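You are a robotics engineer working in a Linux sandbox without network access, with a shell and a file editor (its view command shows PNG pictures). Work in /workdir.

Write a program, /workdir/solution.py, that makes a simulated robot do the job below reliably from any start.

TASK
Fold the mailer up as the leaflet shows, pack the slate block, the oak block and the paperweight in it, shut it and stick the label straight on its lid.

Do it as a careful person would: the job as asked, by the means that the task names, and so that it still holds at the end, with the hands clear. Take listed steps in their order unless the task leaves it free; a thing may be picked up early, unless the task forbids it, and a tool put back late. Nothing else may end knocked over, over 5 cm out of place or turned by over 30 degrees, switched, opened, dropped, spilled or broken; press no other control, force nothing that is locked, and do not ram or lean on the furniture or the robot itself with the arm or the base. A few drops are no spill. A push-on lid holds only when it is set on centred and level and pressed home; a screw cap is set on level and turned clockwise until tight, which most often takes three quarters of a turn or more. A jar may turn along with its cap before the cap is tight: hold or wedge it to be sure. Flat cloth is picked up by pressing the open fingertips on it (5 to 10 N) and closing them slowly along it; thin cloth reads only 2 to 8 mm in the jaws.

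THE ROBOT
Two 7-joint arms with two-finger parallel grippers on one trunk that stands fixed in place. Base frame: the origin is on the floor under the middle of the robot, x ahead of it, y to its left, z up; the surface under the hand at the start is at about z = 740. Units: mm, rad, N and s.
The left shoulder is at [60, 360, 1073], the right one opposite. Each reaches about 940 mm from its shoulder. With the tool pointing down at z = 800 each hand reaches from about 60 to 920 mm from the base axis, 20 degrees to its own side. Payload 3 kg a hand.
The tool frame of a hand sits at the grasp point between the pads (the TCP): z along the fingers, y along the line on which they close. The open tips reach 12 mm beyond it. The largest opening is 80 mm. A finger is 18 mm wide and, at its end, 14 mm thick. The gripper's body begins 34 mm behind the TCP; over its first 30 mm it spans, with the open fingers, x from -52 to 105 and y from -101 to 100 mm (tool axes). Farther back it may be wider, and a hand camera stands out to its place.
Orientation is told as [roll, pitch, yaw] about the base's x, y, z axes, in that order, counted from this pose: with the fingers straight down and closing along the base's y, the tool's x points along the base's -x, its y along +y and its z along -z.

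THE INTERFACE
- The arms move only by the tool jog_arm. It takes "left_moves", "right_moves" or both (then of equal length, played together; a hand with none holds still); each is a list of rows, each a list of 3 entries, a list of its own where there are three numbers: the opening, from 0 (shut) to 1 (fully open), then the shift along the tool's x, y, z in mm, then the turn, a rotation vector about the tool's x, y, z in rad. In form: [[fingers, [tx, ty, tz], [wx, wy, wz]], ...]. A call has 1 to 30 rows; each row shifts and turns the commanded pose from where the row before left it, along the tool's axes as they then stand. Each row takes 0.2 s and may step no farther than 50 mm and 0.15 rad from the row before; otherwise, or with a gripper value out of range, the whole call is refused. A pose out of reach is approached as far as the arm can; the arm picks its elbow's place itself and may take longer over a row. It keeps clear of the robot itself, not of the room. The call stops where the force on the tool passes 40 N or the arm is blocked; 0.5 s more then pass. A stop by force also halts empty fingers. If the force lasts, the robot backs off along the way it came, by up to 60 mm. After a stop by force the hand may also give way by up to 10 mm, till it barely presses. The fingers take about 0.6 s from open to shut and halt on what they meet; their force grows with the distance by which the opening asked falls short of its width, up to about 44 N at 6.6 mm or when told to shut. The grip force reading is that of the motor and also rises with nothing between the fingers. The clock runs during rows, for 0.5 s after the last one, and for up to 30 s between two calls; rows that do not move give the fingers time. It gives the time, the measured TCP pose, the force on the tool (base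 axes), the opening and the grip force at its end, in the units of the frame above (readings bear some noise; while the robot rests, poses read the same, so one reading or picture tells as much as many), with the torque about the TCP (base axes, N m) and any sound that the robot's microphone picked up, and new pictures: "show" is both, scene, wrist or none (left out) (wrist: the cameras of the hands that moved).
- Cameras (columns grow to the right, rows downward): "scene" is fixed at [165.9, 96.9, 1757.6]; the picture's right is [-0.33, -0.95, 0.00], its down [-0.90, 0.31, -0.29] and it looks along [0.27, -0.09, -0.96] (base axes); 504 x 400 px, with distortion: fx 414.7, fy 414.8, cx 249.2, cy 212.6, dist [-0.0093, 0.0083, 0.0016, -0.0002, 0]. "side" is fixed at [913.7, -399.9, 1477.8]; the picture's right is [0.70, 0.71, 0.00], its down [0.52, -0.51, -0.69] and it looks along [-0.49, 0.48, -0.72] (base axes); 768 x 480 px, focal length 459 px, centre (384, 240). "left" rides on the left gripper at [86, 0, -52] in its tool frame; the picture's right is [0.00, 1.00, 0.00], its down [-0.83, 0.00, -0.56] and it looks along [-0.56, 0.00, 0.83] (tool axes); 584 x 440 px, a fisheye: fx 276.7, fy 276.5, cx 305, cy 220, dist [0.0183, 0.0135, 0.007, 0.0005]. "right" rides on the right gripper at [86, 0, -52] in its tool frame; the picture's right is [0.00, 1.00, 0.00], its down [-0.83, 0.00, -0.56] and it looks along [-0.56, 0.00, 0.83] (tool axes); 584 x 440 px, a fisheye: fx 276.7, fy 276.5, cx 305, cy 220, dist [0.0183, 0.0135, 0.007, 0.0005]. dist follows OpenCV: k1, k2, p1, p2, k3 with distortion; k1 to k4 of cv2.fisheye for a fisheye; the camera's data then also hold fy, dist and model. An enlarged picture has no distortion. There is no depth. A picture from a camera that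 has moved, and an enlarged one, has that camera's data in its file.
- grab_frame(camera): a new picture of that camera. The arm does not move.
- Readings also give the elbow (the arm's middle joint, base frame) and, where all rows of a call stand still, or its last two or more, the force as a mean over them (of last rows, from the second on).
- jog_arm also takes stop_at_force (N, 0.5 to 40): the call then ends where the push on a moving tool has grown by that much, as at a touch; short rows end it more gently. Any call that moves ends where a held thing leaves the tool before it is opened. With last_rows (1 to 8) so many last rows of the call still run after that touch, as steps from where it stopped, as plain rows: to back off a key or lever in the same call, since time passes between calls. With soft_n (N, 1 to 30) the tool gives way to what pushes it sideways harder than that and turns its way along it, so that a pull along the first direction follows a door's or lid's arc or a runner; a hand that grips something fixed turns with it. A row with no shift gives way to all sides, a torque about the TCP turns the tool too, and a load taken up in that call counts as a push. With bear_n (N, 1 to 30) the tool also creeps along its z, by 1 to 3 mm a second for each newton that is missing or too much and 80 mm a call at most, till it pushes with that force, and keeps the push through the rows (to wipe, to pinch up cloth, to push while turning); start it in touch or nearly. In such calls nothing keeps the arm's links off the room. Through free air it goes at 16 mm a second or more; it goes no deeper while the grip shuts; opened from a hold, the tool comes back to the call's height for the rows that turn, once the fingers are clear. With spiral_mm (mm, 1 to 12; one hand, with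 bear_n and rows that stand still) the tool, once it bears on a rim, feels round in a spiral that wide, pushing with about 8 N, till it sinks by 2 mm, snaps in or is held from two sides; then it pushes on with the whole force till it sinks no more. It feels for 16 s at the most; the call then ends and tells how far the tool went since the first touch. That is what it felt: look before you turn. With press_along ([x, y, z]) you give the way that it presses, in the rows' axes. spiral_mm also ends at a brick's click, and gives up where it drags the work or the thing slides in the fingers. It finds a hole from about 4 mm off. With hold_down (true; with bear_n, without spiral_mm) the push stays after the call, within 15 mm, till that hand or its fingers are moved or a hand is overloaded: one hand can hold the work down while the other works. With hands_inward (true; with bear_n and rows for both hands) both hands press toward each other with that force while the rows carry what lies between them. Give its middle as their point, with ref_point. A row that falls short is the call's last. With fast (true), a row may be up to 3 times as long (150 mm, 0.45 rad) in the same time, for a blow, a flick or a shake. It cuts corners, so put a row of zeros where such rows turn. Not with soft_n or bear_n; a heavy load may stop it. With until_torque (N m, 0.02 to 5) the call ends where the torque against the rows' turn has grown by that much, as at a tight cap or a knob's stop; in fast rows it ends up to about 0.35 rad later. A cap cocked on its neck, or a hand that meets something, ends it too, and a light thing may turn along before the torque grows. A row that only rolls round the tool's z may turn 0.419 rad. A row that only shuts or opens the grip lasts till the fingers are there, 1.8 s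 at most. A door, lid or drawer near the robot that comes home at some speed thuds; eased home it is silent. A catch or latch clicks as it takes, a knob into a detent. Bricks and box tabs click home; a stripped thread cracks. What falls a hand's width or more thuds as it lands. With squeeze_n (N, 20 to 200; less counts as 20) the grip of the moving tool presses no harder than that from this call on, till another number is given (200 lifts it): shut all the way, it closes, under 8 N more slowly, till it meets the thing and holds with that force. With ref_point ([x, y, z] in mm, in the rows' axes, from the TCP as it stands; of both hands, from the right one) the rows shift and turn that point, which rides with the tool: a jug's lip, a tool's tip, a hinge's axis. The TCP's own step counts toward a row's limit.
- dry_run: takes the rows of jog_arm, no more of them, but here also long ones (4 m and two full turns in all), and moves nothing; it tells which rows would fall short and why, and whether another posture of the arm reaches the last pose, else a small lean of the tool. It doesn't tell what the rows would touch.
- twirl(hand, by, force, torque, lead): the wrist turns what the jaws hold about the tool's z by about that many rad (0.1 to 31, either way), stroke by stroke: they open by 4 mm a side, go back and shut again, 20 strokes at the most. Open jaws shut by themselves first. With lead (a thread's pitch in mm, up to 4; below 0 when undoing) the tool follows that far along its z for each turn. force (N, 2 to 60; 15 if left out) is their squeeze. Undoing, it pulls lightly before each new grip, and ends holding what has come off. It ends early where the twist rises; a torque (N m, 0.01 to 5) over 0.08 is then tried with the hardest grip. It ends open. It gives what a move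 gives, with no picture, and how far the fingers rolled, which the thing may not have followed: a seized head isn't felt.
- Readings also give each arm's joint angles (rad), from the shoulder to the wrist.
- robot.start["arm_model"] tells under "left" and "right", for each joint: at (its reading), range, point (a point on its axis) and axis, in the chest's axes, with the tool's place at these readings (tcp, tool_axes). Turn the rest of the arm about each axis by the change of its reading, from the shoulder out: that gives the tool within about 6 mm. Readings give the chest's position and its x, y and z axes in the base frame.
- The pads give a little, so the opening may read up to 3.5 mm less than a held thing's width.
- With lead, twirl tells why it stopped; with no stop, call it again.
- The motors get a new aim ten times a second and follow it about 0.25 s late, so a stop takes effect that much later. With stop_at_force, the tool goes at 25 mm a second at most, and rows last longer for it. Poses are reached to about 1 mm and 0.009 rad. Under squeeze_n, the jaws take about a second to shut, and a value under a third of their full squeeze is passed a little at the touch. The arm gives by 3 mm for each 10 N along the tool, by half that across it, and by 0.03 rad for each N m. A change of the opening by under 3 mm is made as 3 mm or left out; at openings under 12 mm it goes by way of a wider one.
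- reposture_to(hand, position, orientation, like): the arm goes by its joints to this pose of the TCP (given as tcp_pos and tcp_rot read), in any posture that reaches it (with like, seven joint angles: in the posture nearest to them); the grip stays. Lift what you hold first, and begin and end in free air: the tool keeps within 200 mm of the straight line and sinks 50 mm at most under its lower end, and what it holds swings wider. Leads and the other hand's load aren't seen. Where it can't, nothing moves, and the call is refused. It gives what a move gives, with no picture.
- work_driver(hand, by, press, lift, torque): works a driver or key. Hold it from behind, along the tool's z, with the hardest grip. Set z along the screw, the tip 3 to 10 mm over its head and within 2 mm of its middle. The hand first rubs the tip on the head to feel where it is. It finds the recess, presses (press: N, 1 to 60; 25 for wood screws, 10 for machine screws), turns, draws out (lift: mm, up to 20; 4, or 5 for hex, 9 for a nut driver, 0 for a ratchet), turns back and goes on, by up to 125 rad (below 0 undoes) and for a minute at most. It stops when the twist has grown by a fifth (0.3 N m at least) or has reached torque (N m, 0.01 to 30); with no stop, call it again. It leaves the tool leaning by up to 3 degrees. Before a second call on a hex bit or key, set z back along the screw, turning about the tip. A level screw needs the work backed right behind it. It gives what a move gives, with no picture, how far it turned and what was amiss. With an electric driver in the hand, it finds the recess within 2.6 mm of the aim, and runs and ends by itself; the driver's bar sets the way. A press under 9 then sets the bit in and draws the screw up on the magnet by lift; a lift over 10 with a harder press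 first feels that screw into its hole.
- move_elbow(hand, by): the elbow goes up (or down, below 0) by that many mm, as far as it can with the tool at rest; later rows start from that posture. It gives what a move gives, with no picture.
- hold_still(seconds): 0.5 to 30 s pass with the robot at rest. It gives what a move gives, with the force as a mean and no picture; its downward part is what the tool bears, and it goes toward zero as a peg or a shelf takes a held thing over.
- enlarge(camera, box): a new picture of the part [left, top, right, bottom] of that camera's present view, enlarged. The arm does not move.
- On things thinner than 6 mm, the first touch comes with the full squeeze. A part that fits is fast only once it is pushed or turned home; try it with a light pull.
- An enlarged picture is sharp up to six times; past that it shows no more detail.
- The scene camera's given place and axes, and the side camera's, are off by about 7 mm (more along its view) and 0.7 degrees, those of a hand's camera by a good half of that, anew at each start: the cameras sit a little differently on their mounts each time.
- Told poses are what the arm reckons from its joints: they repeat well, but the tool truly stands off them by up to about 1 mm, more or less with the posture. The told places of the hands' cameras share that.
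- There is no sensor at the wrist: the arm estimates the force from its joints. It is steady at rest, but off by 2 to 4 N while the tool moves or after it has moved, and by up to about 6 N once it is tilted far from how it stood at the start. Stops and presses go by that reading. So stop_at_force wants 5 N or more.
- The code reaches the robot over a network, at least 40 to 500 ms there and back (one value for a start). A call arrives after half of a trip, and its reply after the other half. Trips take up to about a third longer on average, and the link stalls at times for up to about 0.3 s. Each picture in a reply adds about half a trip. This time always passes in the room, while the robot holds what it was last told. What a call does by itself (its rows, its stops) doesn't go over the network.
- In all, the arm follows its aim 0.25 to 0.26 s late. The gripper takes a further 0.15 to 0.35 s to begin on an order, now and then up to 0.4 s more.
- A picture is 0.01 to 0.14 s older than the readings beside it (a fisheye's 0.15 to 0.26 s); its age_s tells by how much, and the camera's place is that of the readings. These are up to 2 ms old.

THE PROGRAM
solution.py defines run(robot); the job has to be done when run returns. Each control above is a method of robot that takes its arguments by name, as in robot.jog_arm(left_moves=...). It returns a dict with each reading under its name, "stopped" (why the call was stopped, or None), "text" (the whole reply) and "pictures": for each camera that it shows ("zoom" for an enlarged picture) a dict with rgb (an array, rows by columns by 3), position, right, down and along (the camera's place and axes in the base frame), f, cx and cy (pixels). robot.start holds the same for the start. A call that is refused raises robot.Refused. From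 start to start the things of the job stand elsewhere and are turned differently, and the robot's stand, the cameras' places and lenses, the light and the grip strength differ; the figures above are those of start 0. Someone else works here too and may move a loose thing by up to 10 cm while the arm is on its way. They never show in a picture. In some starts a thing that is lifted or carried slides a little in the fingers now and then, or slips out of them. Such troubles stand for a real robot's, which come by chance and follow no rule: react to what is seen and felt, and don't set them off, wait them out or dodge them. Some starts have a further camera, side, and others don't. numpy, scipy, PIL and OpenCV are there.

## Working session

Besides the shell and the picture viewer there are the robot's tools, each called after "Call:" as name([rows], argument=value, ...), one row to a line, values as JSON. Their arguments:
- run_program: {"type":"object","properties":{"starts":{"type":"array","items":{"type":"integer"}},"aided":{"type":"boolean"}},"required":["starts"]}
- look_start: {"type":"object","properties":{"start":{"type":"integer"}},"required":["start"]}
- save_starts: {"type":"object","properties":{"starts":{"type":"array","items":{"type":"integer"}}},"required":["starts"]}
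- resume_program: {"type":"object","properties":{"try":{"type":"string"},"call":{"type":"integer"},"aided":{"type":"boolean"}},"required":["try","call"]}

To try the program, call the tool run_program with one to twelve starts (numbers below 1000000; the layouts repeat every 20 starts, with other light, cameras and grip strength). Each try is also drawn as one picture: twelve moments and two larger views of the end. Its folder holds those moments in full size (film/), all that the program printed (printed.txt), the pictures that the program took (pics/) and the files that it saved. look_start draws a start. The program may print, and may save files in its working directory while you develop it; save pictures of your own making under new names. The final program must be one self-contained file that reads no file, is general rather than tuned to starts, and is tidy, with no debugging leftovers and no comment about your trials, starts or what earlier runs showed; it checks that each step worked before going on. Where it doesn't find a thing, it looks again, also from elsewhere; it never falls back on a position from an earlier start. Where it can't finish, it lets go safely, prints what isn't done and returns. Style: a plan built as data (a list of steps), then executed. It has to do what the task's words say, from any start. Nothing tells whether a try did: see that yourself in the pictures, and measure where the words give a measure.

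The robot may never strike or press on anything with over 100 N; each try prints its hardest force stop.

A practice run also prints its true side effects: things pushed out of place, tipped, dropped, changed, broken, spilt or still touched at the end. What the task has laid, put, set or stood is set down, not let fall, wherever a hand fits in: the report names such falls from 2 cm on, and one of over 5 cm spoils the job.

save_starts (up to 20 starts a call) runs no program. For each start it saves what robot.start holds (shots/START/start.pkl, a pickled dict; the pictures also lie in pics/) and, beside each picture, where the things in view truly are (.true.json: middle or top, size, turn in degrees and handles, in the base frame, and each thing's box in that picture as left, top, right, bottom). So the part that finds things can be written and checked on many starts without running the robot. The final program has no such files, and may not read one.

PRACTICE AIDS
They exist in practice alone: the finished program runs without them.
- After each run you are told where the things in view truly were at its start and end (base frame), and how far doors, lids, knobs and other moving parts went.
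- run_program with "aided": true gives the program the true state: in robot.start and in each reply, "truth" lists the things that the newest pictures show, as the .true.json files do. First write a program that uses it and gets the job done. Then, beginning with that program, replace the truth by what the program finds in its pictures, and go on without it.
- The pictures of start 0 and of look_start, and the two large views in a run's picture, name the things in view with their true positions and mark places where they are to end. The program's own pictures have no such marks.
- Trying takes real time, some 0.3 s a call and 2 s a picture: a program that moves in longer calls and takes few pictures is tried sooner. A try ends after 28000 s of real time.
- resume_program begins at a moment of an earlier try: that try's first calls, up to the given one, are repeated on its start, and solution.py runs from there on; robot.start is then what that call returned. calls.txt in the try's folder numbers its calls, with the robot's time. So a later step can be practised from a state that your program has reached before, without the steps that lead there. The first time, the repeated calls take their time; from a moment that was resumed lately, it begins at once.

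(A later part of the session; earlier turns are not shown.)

View /workdir/runs/120_start318/film.png

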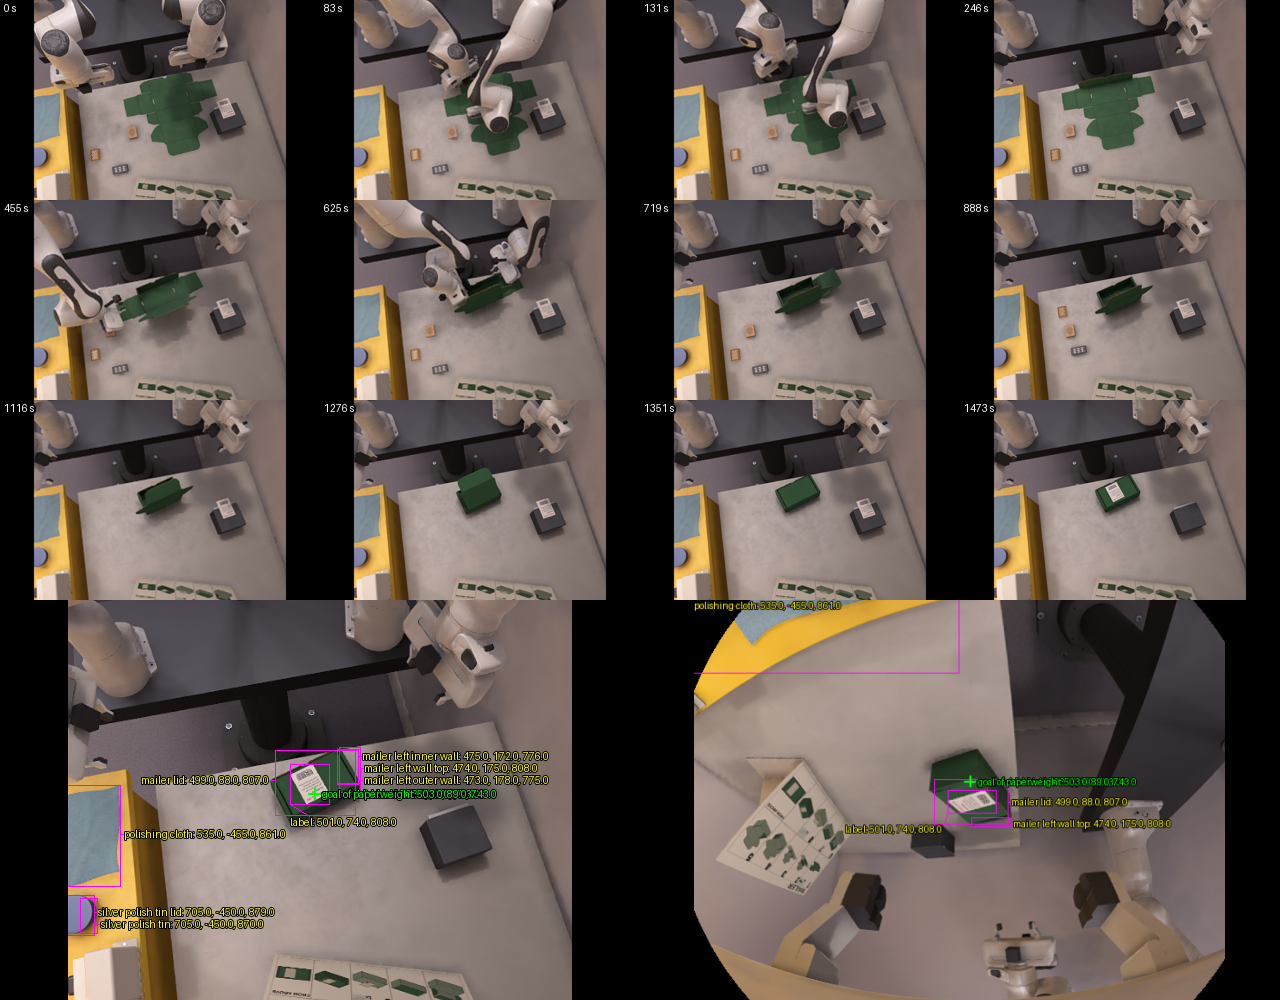

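View /workdir/runs/120_start327/film.png

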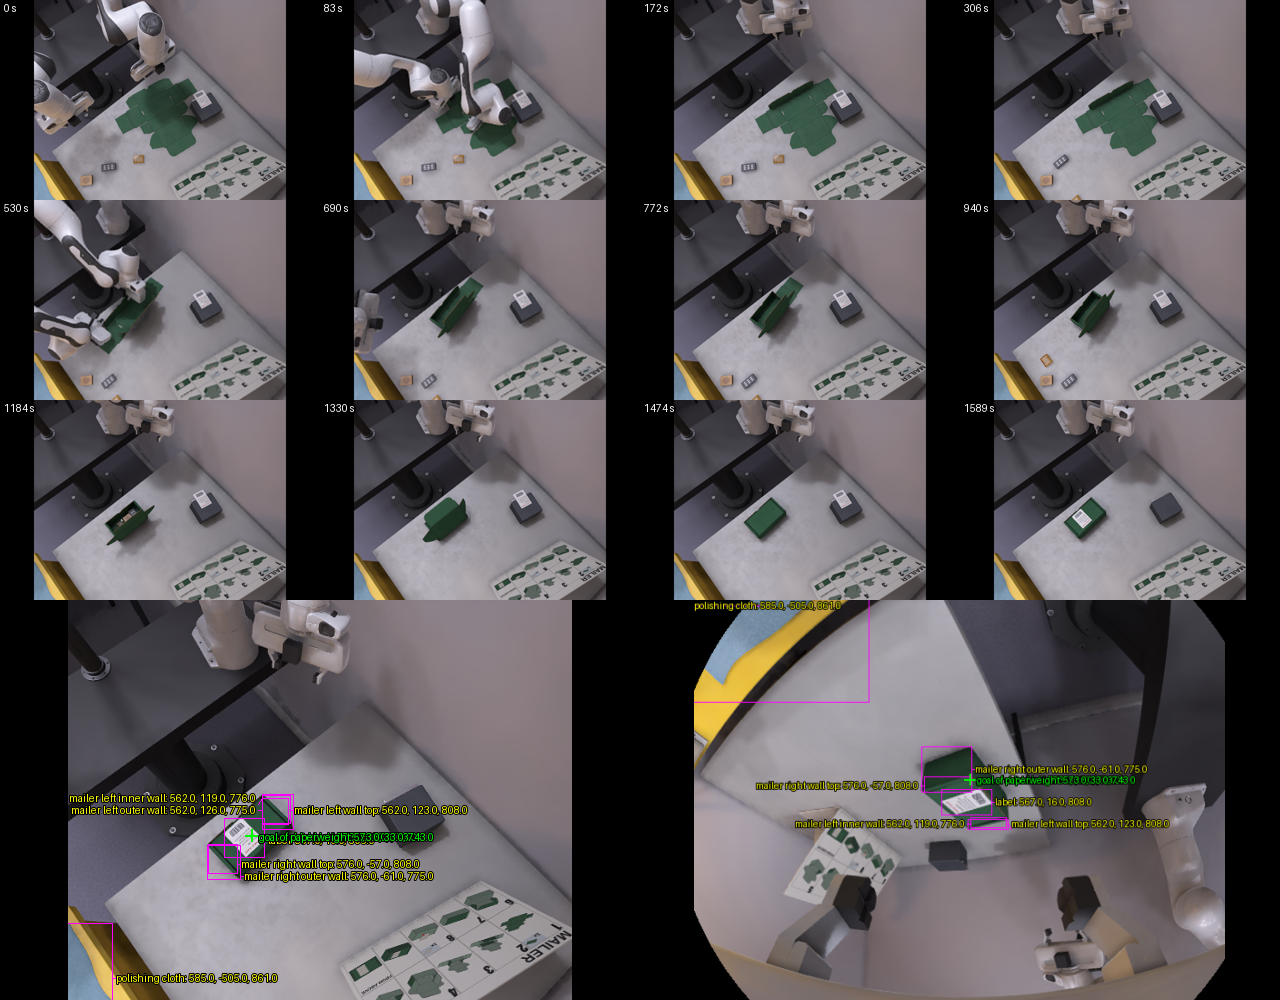

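View /workdir/runs/120_start329/film.png

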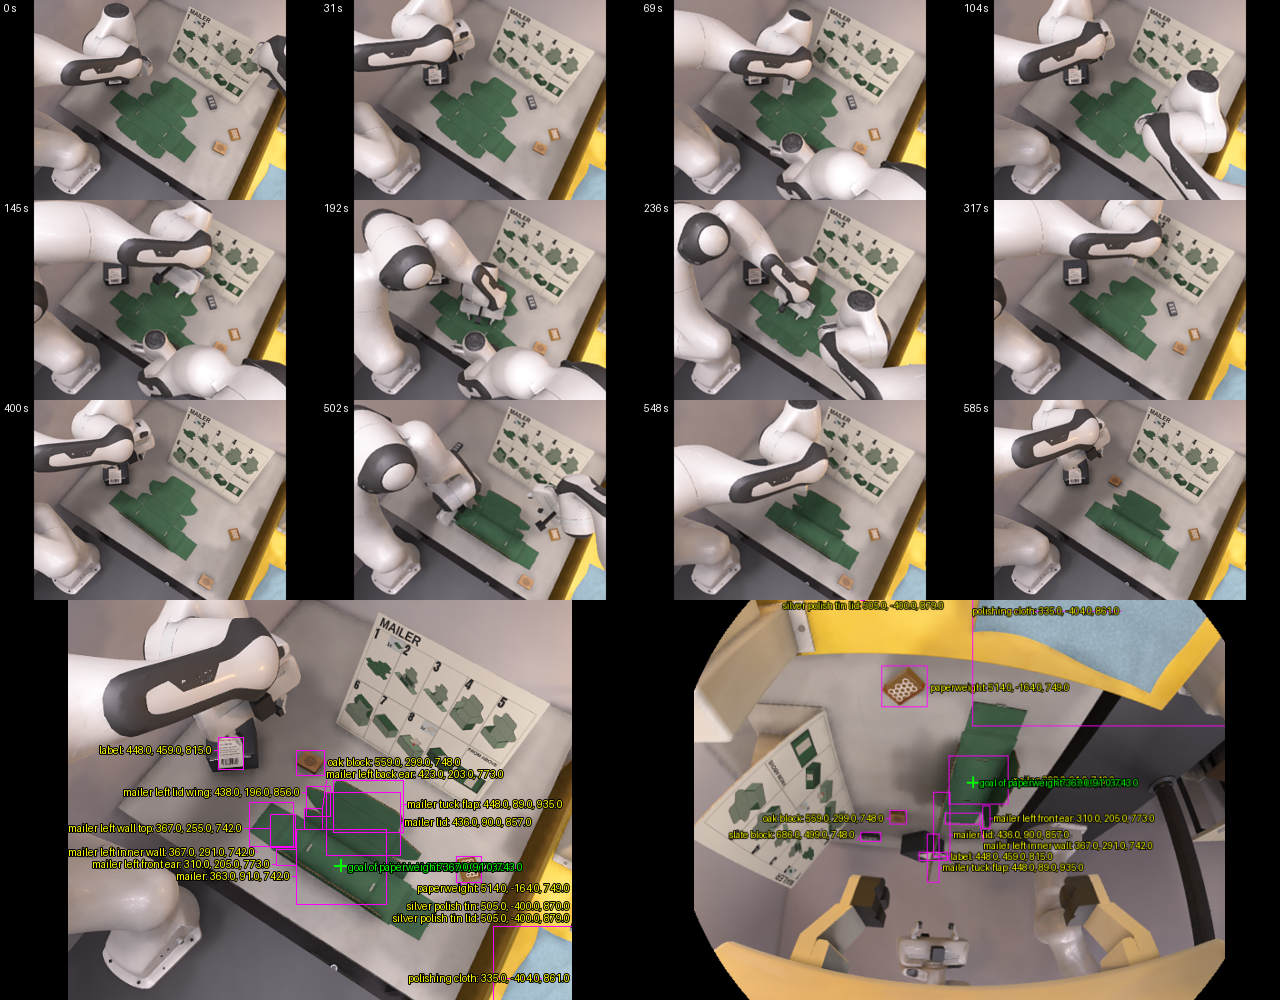

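```bash
cd /workdir && ls runs/120_start318/pics | tail -40 | tr '\n' ' '; echo; ls runs/120_start327/pics | grep png | tail -40 | tr '\n' ' '; echo; ls runs/120_start329/pics | grep png | tr '\n' ' '; echo; cat tmp/r2.py; cat tmp/r1.py
```

```text
580_left.json 580_left.png 581_right.json 581_right.png 602_scene.json 602_scene.png 603_left.json 603_left.png 604_right.json 604_right.png 625_scene.json 625_scene.png 626_left.json 626_left.png 627_right.json 627_right.png 639_scene.json 639_scene.png 640_left.json 640_left.png 641_right.json 641_right.png 681_scene.json 681_scene.png 682_left.json 682_left.png 683_right.json 683_right.png 687_left.json 687_left.png 694_left.json 694_left.png 702_right.json 702_right.png 750_scene.json 750_scene.png 751_left.json 751_left.png 752_right.json 752_right.png 
506_right.png 511_right.png 528_scene.png 529_left.png 530_right.png 535_right.png 552_scene.png 553_left.png 554_right.png 566_scene.png 567_left.png 568_right.png 572_right.png 588_scene.png 589_left.png 590_right.png 619_scene.png 620_left.png 621_right.png 637_scene.png 638_left.png 639_right.png 661_scene.png 662_left.png 663_right.png 684_scene.png 685_left.png 686_right.png 699_scene.png 700_left.png 701_right.png 739_scene.png 740_left.png 741_right.png 745_left.png 752_left.png 760_right.png 807_scene.png 808_left.png 809_right.png 
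000_left.png 000_right.png 000_scene.png 000_side.png 001_scene.png 002_left.png 003_right.png 012_left.png 013_right.png 021_left.png 022_right.png 026_scene.png 027_left.png 028_right.png 065_scene.png 066_left.png 067_right.png 103_scene.png 104_left.png 105_right.png 140_scene.png 141_left.png 142_right.png 173_scene.png 174_left.png 175_right.png 180_left.png 191_scene.png 192_left.png 193_right.png 197_left.png 213_scene.png 214_left.png 215_right.png 219_left.png 236_scene.png 237_left.png 238_right.png 253_scene.png 254_left.png 255_right.png 300_scene.png 301_left.png 302_right.png 308_left.png 324_scene.png 325_left.png 326_right.png 
"""one planning step from a saved world, with the margins of each way: python3 tmp/r2.py RUN CALL LAYOUT code"""
import sys, time
ARGS = sys.argv[1:]; __name__ = 'x'
exec(open('/workdir/tmp/fake3.py').read())
d = glob.glob(f'/workdir/runs/{ARGS[0]}*')[0]; N = int(ARGS[2]); LOG = open('/workdir/tmp/r1.log', 'w')
W = unplain(pickle.load(open(f'{d}/w{ARGS[1]}.pkl', 'rb'))['world'])
world_of = lambda n: W
print('mailer', pl(W.mailer), 'edge', W.edge, 'bench', W.bench, 'leaflet', pl(W.leaflet), 'feeder', pl(W.feeder), {n: pl(p) for n, p in W.blocks.items()})
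job = Job(Fake(N)); job.eyes.survey(job); P = job.planner; TASKS = {t.name: t for s in JOB for t in s.tasks}
def why(world, task, way):
    plan = _rehearse(P, world, task, way, -900); R = Rehearsal(plan.steps, P.arms.aim); reach, aloof = R.hand_balls(); cloud = cKDTree(world.mailer.points(mailer_points(world.angles)))
    print(task.name, list(way.values()), f'm={plan.margin:.0f} boxes', [round(float(clearance(reach, [b]))) for b in world.fixtures()], 'cloud', round(float(cloud_clearance(reach[aloof], cloud))) if aloof.any() else None,
          'arm', round(float(R.choose(P.linkages, P.arms.joints(), world.fixtures(), cloud)[0])))
    return plan
exec(ARGS[3])
"""replay of planning from a saved world on the kinematic stand-in: python3 tmp/r1.py RUN CALL LAYOUT"""
import sys
ARGS = sys.argv[1:]; __name__ = 'x'
exec(open('/workdir/tmp/fake3.py').read())
d = glob.glob(f'/workdir/runs/{ARGS[0]}*')[0]; N = int(ARGS[2]); LOG = open('/workdir/tmp/r1.log', 'w')
W = unplain(pickle.load(open(f'{d}/w{ARGS[1]}.pkl', 'rb'))['world'])
world_of = lambda n: W
print('edge', W.edge, 'bench', W.bench, 'leaflet', pl(W.leaflet), 'feeder', pl(W.feeder), {n: pl(p) for n, p in W.blocks.items()})
_park = Planner.parking
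def parking(self, world, name, needed, wanted):
    print('   parking', name, pl(world.blocks[name]), 'chosen', {k: (pl(v[0]), v[1]) for k, v in self.chosen.items()}); return _park(self, world, name, needed, wanted)
Planner.parking = parking
if len(ARGS) > 3: exec(ARGS[3])
run(Fake(N))
grab_frame replies have no readings. Each run reply costs ~2.5k tokens a start: keep prints out (log.txt in the run folder; grep '>' for the tasks).
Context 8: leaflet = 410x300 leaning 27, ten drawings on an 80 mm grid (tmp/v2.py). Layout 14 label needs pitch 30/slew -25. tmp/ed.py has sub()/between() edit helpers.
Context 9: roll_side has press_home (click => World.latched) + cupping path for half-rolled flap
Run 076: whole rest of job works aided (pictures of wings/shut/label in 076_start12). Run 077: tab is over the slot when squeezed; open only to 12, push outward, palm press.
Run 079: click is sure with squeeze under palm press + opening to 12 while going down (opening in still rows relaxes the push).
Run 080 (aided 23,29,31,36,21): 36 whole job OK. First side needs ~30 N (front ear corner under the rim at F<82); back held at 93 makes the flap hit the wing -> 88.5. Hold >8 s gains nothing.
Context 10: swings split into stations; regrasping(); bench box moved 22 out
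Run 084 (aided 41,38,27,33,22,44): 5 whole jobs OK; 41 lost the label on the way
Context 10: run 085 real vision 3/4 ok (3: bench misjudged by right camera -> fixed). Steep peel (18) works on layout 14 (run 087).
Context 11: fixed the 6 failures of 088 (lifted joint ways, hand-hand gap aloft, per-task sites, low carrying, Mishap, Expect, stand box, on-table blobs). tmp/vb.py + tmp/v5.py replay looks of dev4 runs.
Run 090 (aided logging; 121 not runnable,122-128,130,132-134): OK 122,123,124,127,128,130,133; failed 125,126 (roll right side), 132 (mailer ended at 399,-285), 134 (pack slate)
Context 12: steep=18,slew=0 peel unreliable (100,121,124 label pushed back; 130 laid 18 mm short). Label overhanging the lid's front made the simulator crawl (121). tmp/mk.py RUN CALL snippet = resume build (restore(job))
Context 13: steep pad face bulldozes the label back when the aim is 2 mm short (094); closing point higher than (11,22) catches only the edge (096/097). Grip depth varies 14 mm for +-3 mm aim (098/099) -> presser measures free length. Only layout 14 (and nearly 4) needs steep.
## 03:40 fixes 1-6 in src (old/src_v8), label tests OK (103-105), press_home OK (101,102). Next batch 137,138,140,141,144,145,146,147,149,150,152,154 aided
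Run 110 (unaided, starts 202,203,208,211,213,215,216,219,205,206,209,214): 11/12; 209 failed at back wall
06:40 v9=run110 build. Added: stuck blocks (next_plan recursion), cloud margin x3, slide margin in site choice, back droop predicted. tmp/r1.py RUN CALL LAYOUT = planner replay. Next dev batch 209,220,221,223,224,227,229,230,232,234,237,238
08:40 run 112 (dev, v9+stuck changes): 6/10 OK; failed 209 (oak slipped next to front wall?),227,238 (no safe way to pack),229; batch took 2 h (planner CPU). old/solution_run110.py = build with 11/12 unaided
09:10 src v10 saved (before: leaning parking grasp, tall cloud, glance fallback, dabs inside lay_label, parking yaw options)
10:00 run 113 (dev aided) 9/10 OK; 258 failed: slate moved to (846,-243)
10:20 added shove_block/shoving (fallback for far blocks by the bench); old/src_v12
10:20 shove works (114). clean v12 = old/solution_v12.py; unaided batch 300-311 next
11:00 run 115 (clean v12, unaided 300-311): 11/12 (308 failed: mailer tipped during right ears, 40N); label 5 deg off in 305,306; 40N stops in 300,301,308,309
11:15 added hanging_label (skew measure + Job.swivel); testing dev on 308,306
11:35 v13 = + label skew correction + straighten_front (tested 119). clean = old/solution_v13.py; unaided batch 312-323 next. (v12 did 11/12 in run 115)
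```

```bash
cd /workdir && wc -l src/* && cat src/50_plan*
```

```text
   285 src/10_geo.py
   153 src/15_model.py
   149 src/20_steps.py
    71 src/25_arms.py
   262 src/30_vision.py
   284 src/35_eyes.py
   370 src/40_folds.py
   162 src/45_pack.py
   335 src/50_plan.py
   160 src/60_job.py
  2231 total
# ================================================================ the job, as a list of tasks

# A task's build(world, **way) gives its steps; its leeway is how much nearer to the fixtures it has to take the hands (mm).
# A stage is done in one place, best near its site: x, and y from the bench.
Task = namedtuple('Task', 'name done build ways result leeway', defaults=[0])
Stage = namedtuple('Stage', 'site tasks')
Plan = namedtuple('Plan', 'name way margin steps postures reach outcome')


def fold(name, done, build, ways, result):
    def in_place(world, side, **way):
        return [Within(world.mailer.seen_from(side)), *build(mirrored_angles(world.angles, side), **way)]
    return Task(name, done, in_place, ways, lambda world: world.folded(result))


def past(least, *panels):
    return lambda world: all(world.angles[panel] >= least for panel in panels)


def either(*conditions):
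    return lambda world: any(condition(world) for condition in conditions)


def at_end(*ends):
    """The hand on the side of that end works there, and the other one holds."""
    return [dict(side=end, holder=HANDS[end < 0], worker=HANDS[end > 0]) for end in ends]


def any_way(**choices):
    return [dict(side=side, holder=holder, worker=worker, **dict(zip(choices, values)))
            for values in product(*choices.values()) for side in (1, -1) for holder, worker in (HANDS, HANDS[::-1])]


def grasps(*cameras):
    return [dict(hand=hand, camera=camera, height=height) for height in CARRY for hand in HANDS[::-1] for camera in cameras]


def side_wall(name, end):
    def with_ears_in(world):
        """Folding its ear pushes a loose back wall outward."""
        return world.folded({**dict.fromkeys(ears, 87), 'back': world.angles['back'] if world.latched else 64})

    ears, outer = [('front ear', end), ('back ear', end)], ('outer', end)
    ears_in = fold(f'fold the {name} ears in', either(past(68, *ears), past(22, outer)), fold_ears, at_end(end), {})
    roll = fold(f'roll the {name} side in', lambda world: world.locked(end), roll_side, at_end(end), {})
    return [ears_in._replace(result=with_ears_in),
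            fold(f'raise the {name} side', past(22, outer), raise_side, at_end(end), {outer: 38}),
            roll._replace(result=lambda world: world.with_latched(end))]


def packing(name):
    def without(world):
        return replace(world, blocks={other: place for other, place in world.blocks.items() if other != name})
    return Task(f'pack the {name}', lambda world: name not in world.blocks, partial(pack_block, name=name), grasps(0, 180), without)


WINGS = ('wing', 1), ('wing', -1)
FRONT_HOLDS = [dict(side=side, holder=holder) for side, holder in ((1, 'left'), (-1, 'right'), (1, 'right'), (-1, 'left'))]

JOB = [
    Stage(None, [
        fold('loosen the front wall', past(7, 'front'), loosen_front, any_way(turn=(0, 25, -25)), {'front': 14}),
        fold('raise the front wall', either(past(68, 'front'), past(30, 'front', 'back')), raise_front,
             any_way(turn=(0, 25), skew=(1, -1)), {'front': 82})]),
    Stage((460, 350), [
        fold('raise the back wall', either(past(55, 'back'), past(45, ('back ear', 1))), raise_back, at_end(1, -1), {'back': 78})]),
    Stage(None, [
        fold('straighten the front wall', past(68, 'front'), straighten_front, FRONT_HOLDS, {'front': 82})]),
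    Stage((475, 425), side_wall('right', 1)),
    Stage((490, 385), side_wall('left', -1)),
    Stage((490, 385), [
        *map(packing, BLOCKS),
        fold('crease the tuck', past(25, 'tuck'), crease_tuck,
             [dict(side=1, holder='right', worker='left'), dict(side=-1, holder='left', worker='right')], {'tuck': 42}),
        fold('crease the lid', past(17, 'lid'), crease_lid,
             [dict(side=1, worker='left'), dict(side=-1, worker='right')], {'lid': 35, 'tuck': 36}),
        fold('crease the left wing', past(20, WINGS[1]), crease_wing, at_end(-1), {WINGS[1]: 34, 'lid': 28}),
        fold('crease the right wing', past(20, WINGS[0]), crease_wing, at_end(1), {WINGS[0]: 34, 'lid': 26}),
        fold('put the wings in', past(75, *WINGS), put_wings_in, at_end(1), {**dict.fromkeys(WINGS, 88), 'lid': 39, 'tuck': 40}),
        fold('shut the lid', past(85, 'lid'), shut_lid, at_end(-1, 1), {'lid': 91, 'tuck': 90}),
        Task('lay the label on', lambda world: world.label, stick_label,
             any_way(steep=(0, 18), slew=(0, 22, -22, 45, -45), skew=(25, 45, 0)),
             lambda world: replace(world, label=world.mailer, peeled=None, pressed=True), leeway=8),
        Task('press the label down', lambda world: world.label and world.pressed, press_label,
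             [dict(hand=hand, bearing=bearing) for bearing in (-90, -65, -115, 90, 65, 115) for hand in HANDS],
             lambda world: replace(world, pressed=True))]),
]


# ================================================================ choosing where and how to do a task

def lookout(hand, target, roll=0):
    """A pose, clear of the work, from which the hand's camera sees the target."""
    position = REST[hand][0]
    away = position[:2] - (target.x, target.y)
    bearing = np.degrees(np.arctan2(away[1], away[0]))
    slant = np.degrees(np.arctan2(np.linalg.norm(away) + 86, position[2] + 30))
    return position, attitude(bearing + roll, max(0, slant - 27), bearing), FULL


SHOULDERS = (60, -360), (60, 360)
MARGINS, COSTS = (-60, 4, 16), (332, 12, 0)     # what it counts against a site that a task there has so small a margin (mm)


def shortfall(plans):
    return sum(np.interp(plan.margin, MARGINS, COSTS) for plan in plans)


class Planner:
    GOOD = 20.      # a margin, in mm, that leaves nothing to be wished

    def __init__(self, arms, linkages):
        self.arms, self.linkages = arms, linkages
        self.accepted = {}          # for each run of tasks, by its last, the shortfall at the best site that was found
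        self.chosen = {}            # for each task, its site and how many tasks are to be done there
        self.known = {}             # for each task, the best way last found and its margin
        self.refusals = Counter()   # for each task, how often it has ruled out a site
        self.regrasped = Counter()  # for each block, how often it was set down anew for a better grasp
        self.failures = []          # task, way and where the mailer stood
        self.stuck = ()             # the blocks that cannot be moved aside from where the mailer stands

    def distrust(self, plan, world):
        self.failures.append((plan.name, plan.way, world.mailer))
        self.chosen.clear()

    def obstacles(self, world, outcome):
        return world.fixtures() + [block_box(name, place) for name, place in world.blocks.items()
                                   if name in self.stuck and outcome.blocks.get(name) is place]

    def rehearse(self, world, task, way, at_least):
        outcome = task.result(world)
        steps = task.build(world, **way)
        used = {step.hand for step in steps if isinstance(step, Reach)}
        steps += [Expect(outcome), Within(BASE), *[Reach(hand, lookout(hand, outcome.mailer), HIGH) for hand in HANDS if hand in used]]
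        failed = sum((name, tried) == (task.name, str(way)) and site.distance(world.mailer) < 40 for name, tried, site in self.failures)
        rehearsal, fixtures, doubt = Rehearsal(steps, self.arms.aim), world.fixtures(), 10 * failed + way.get('height', 0) / 40 + way.get('steep', 0) / 1.3
        (reach, aloof), cloud = rehearsal.hand_balls(), cKDTree(world.mailer.points(mailer_points(world.angles)))
        margin, postures = min(clearance(reach, self.obstacles(world, outcome)) + task.leeway, self.GOOD + 5), None
        if aloof.any():
            tall = cKDTree([Z, *cloud.data[cloud.data[:, 2] > TABLE + 75]])     # a touch there tips the mailer over
            margin = min(margin, cloud_clearance(reach[aloof], cloud) + 6, 3 * (cloud_clearance(reach[aloof], tall) - 9))
        if margin - doubt > at_least:
            arm_margin, postures = rehearsal.choose(self.linkages, self.arms.joints(), fixtures, cloud, at_least + doubt)
            margin = min(margin, arm_margin)
        return Plan(task.name, str(way), margin - doubt, steps, postures, reach, outcome)

    def best_way(self, world, task, at_least=-60.):
        """The first way of doing a task that keeps a good margin, or else the best one; None if none is above `at_least`.
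        The way that was best before is tried first, and is kept if what limits it has not changed."""
        best, (known_way, known_margin) = None, self.known.get(task.name, (None, np.inf))
        for way in sorted(task.ways, key=lambda way: str(way) != known_way):
            plan = self.rehearse(world, task, way, at_least)
            if plan.postures and plan.margin > at_least:
                best, at_least = plan, plan.margin + 1
                self.known[task.name] = plan.way, plan.margin
            if plan.way == known_way and abs(plan.margin - known_margin) < .1 or best and best.margin > self.GOOD + 3:
                break
        return best

    def all_in_turn(self, world, tasks, allowed):
        """Plans for these tasks, or None if their shortfall is more than is allowed. Those that were tight before are tried first."""
        worlds, plans = [world], {}
        for task in tasks:
            worlds.append(task.result(worlds[-1]))
        for task, before in sorted(zip(tasks, worlds), key=lambda pair: -self.refusals[pair[0].name]):
            at_least = np.interp(allowed - shortfall(plans.values()), COSTS[::-1], MARGINS[::-1])
            plan = plans[task.name] = self.best_way(before, task, at_least)
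            if not plan:
                self.refusals[task.name] += 1
                return None
        return [plans[task.name] for task in tasks]

    def free_room(self, world, places):
        """The least room round the mailer in these places, where its floor has to be on the table."""
        points, floor = mailer_points(world.angles), np.c_[rectangle(186, 103), np.zeros(4)]
        outline = np.vstack([place.points(points) for place in places])
        nearest = min(place.points(floor)[:, 0].min() for place in places)
        return min(clearance(as_balls(outline), self.obstacles(world, world)), nearest - world.edge)

    def sites(self, world, stage):
        """Places with room for the mailer: close together near the stage's site, and sparser further off."""
        x, y = max(stage.site[0], world.edge + 75), world.bench + stage.site[1]
        offsets = sorted(product(range(-120, 151, 30), range(-180, 91, 30), range(-24, 25, 12)),
                         key=lambda offset: np.linalg.norm(np.multiply(offset, (1, 1.2, 5))))
        sites = [Place(x + dx, y + dy, turn - 90) for dx, dy, turn in offsets]
        sites = [site for site in sites if self.free_room(world, [site]) > 15]
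        return (sites[:30] + sites[30::3])[:100]

    def route(self, world, goal):
        """Places through which the mailer can be drawn to the goal."""
        def through(*places):
            legs = zip(places, places[1:])
            return [a.towards(b, share) for a, b in legs
                    for share in np.linspace(0, 1, 2 + int(max(a.distance(b) / 25, abs(a.turn_to(b)) / 7)))[1:]]

        start = world.mailer
        needed = min(15, self.free_room(world, [start]) - 1)
        ways = [through(start, goal)]
        if self.free_room(world, ways[0]) < needed:
            middle = start.towards(goal, .5)
            ways += [through(start, Place(middle.x + dx, middle.y + dy, start.towards(goal, share).yaw), goal)
                     for dx, dy, share in product(range(-100, 101, 50), range(-100, 101, 50), (0, .5, 1))]
        return max(ways, key=lambda way: min(self.free_room(world, way), needed) - .1 * len(way))

    def sliding(self, world, way):
        task = Task('slide the mailer', None, partial(slide, way=way), FRONT_HOLDS, lambda before: replace(before, mailer=way[-1]))
        return self.best_way(world, task)

    def best_site(self, world, stage, tasks):
        """Where these tasks can best be done in turn, and their least margin there."""
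        site, plans = world.mailer, self.all_in_turn(world, tasks, COSTS[0])
        least = shortfall(plans) + max(0, -self.free_room(world, [site])) if plans else COSTS[0]
        if least > self.accepted.get(tasks[-1].name, 0) + 10:
            least -= 8
            for tried, other in enumerate(self.sites(world, stage)):
                if least <= .4 * tried:
                    break
                there = self.all_in_turn(replace(world, mailer=other), tasks, least)
                sliding = there and self.sliding(world, self.route(world, other))
                if sliding and shortfall([sliding, *there]) < least:
                    site, plans, least = other, there, shortfall([sliding, *there])
            self.accepted[tasks[-1].name] = least
        return site, min(plan.margin for plan in plans) if plans else MARGINS[0]

    def choose_site(self, world, stage, tasks):
        """Where the mailer is to stand for the first of these tasks and, if one place serves them all, for the others; and their plans there."""
        def is_movable(state):
            return stage.site and state.angles['lid'] < 15

        name = tasks[0].name
        if is_movable(world) and name not in self.chosen:
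            site, margin = self.best_site(world, stage, tasks)
            if margin < MARGINS[1] and len(tasks) > 1 and is_movable(tasks[0].result(world)):
                tasks = tasks[:1]
                site = self.best_site(world, stage, tasks)[0]
            self.chosen[name] = site, len(tasks)
        site, count = self.chosen[name] if is_movable(world) else (world.mailer, 1)
        if site.distance(world.mailer) < 8 and abs(site.turn_to(world.mailer)) < 4:
            site = world.mailer
        there = replace(world, mailer=site)
        return site, self.all_in_turn(there, tasks[:count], COSTS[0]) or self.all_in_turn(there, tasks[:1], COSTS[0])

    @staticmethod
    def room_for(world, places, plans):
        """Balls that cover the room which the mailer and the hands need close above the table."""
        points = mailer_points(world.angles)
        balls = np.vstack([np.empty((0, 4))] + [as_balls(place.points(points)) for place in places]
                          + [plan.reach for plan in plans if len(plan.outcome.blocks) == len(world.blocks)])
        return balls[balls[:, 2] - balls[:, 3] < TABLE + 35]

    def best_margin(self, world, title, build, ways):
        plan = self.best_way(world, Task(title, None, build, ways, replace))
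        return plan.margin if plan else MARGINS[0]

    def shoving(self, world, name, leans):
        """A plan that shoves a block to where it can be lifted, if that is hard where it lies."""
        def ease(state):
            ways = [dict(hand=hand, camera=camera, lean=lean) for lean in leans for hand in HANDS for camera in range(0, 360, 90)]
            return self.best_margin(state, f'lift the {name}', partial(take_block, name=name, height=CARRY[0]), ways)

        place, best, at_present = world.blocks[name], None, ease(world)
        others = [block_box(*other) for other in world.blocks.items() if other[0] != name]
        ways = [dict(hand=hand, camera=camera, lean=lean) for lean in (0, 28, 38) for hand in HANDS for camera in range(0, 360, 15)]
        for push in (X, Y, -X, -Y) if at_present < 0 else ():
            lane = place.points(np.linspace(-(abs(push) @ BLOCKS[name] / 2 + 25) * push, SHOVE * push, 6))
            after = replace(world, blocks={**world.blocks, name: Place(*lane[-1, :2], place.yaw)})
            if lane[-1, 0] > world.edge + 50 and clearance(as_balls(lane), others) > 18 and ease(after) > 8:
                task = Task(f'shove the {name}', None, partial(shove_block, name=name, push=push), ways, lambda before: after)
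                best = self.best_way(world, task, best.margin + 2 if best else max(at_present + 8, -10)) or best
        return best

    def parking(self, world, name, needed, wanted):
        """A plan that takes a block out of the room that is needed next and, if it can, of that wanted later."""
        def stretch(points, shoulder):
            distance = np.linalg.norm(points[..., :2] - shoulder, axis=-1)
            return np.interp(distance, [0, 380, 660, 740, 1240], [380, 0, 0, 25, 525])

        others, here = [block_box(*other) for other in world.blocks.items() if other[0] != name], world.blocks[name].origin
        spots = level_grid(np.arange(world.edge + 55, world.leaflet.x, 25), world.bench + np.arange(60, TABLE_WIDTH, 25), 10).reshape(-1, 3)
        balls = np.c_[spots, np.full(len(spots), 40)][:, None]
        spots, balls = (values[(gap(balls, needed) > 15) & (clearance(balls, others) > 0)] for values in (spots, balls))
        merits = (np.clip(gap(balls, wanted), -10, 25) + 3 * np.minimum(clearance(balls, others), 25)
                  + 1.5 * np.minimum(clearance(balls, world.fixtures()), 85) - .1 * np.linalg.norm(spots - here, axis=1)
                  + .3 * np.minimum(np.linalg.norm(spots - world.mailer.origin, axis=1), 330)
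                  - .6 * np.minimum(*[stretch(spots, shoulder) + stretch(here, shoulder) for shoulder in SHOULDERS]))
        square = 90 * round(world.blocks[name].yaw / 90)
        leans = (0, 25) if min(np.linalg.norm(here[:2] - SHOULDERS, axis=1)) > 750 else (0,)
        best = self.shoving(world, name, leans)
        for tried in range(0 if best else min(16, len(spots))):
            point = spots[merits.argmax()]
            merits -= np.interp(np.linalg.norm(spots - point, axis=1), [0, 10, 100], [999, 30, 0])
            for camera, spot in product((0, 90), turned_about(point, square + vec(0, 90, -90))):
                ways = [dict(way, lean=lean) for lean in leans for way in grasps(camera, camera + 180)]
                task = Task(f'move the {name} aside', None, partial(park_block, name=name, spot=spot), ways,
                            lambda before: replace(before, blocks={**before.blocks, name: spot}))
                best = self.best_way(world, task, best.margin + 2 if best else -20) or best
                if best and best.margin >= self.GOOD - 5 - tried:
                    return best
        return best

    def regrasping(self, world):
        """A plan that sets a block down anew if, where it lies, it is hard to take the way it is packed."""
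        room = self.room_for(world, [world.mailer], [])
        for name in world.blocks:
            margin = self.best_margin(world, f'take the {name}', partial(take_block, name=name), grasps(0, 180))
            plan = margin < 3 and self.regrasped[name] < 4 and self.parking(world, name, room, room)
            if plan and plan.margin > margin + 8:
                self.regrasped[name] += 1
                return plan
        return None

    def next_plan(self, world, stage, stuck=()):
        """What to do next for this stage: clear a block away, slide the mailer, or its next task."""
        tasks, self.stuck = [task for task in stage.tasks if not task.done(world)], stuck
        regrasping = stage is JOB[-1] and not stuck and self.regrasping(world)
        if regrasping:
            return regrasping
        site, plans = self.choose_site(world, stage, tasks)
        way = [world.mailer]
        if plans and site is not world.mailer:
            way += self.route(world, site)
            plans.insert(0, self.sliding(world, way[1:]))
        if not plans or not plans[0]:
            return None
        needed = self.room_for(world, way if len(way) > 1 else [], plans if len(way) > 1 or not stage.site else plans[:1])
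        for name, place in world.blocks.items():
            if name not in stuck and len(needed) and clearance(needed, [block_box(name, place)]) < (8 if len(way) == 1 else 14):
                parking = self.parking(world, name, needed, np.vstack([needed, self.room_for(world, way[-1:], plans)]))
                if parking:
                    return parking
                self.chosen.clear()
                return self.next_plan(world, stage, (*stuck, name)) or plans[0]
        return plans[0]
```

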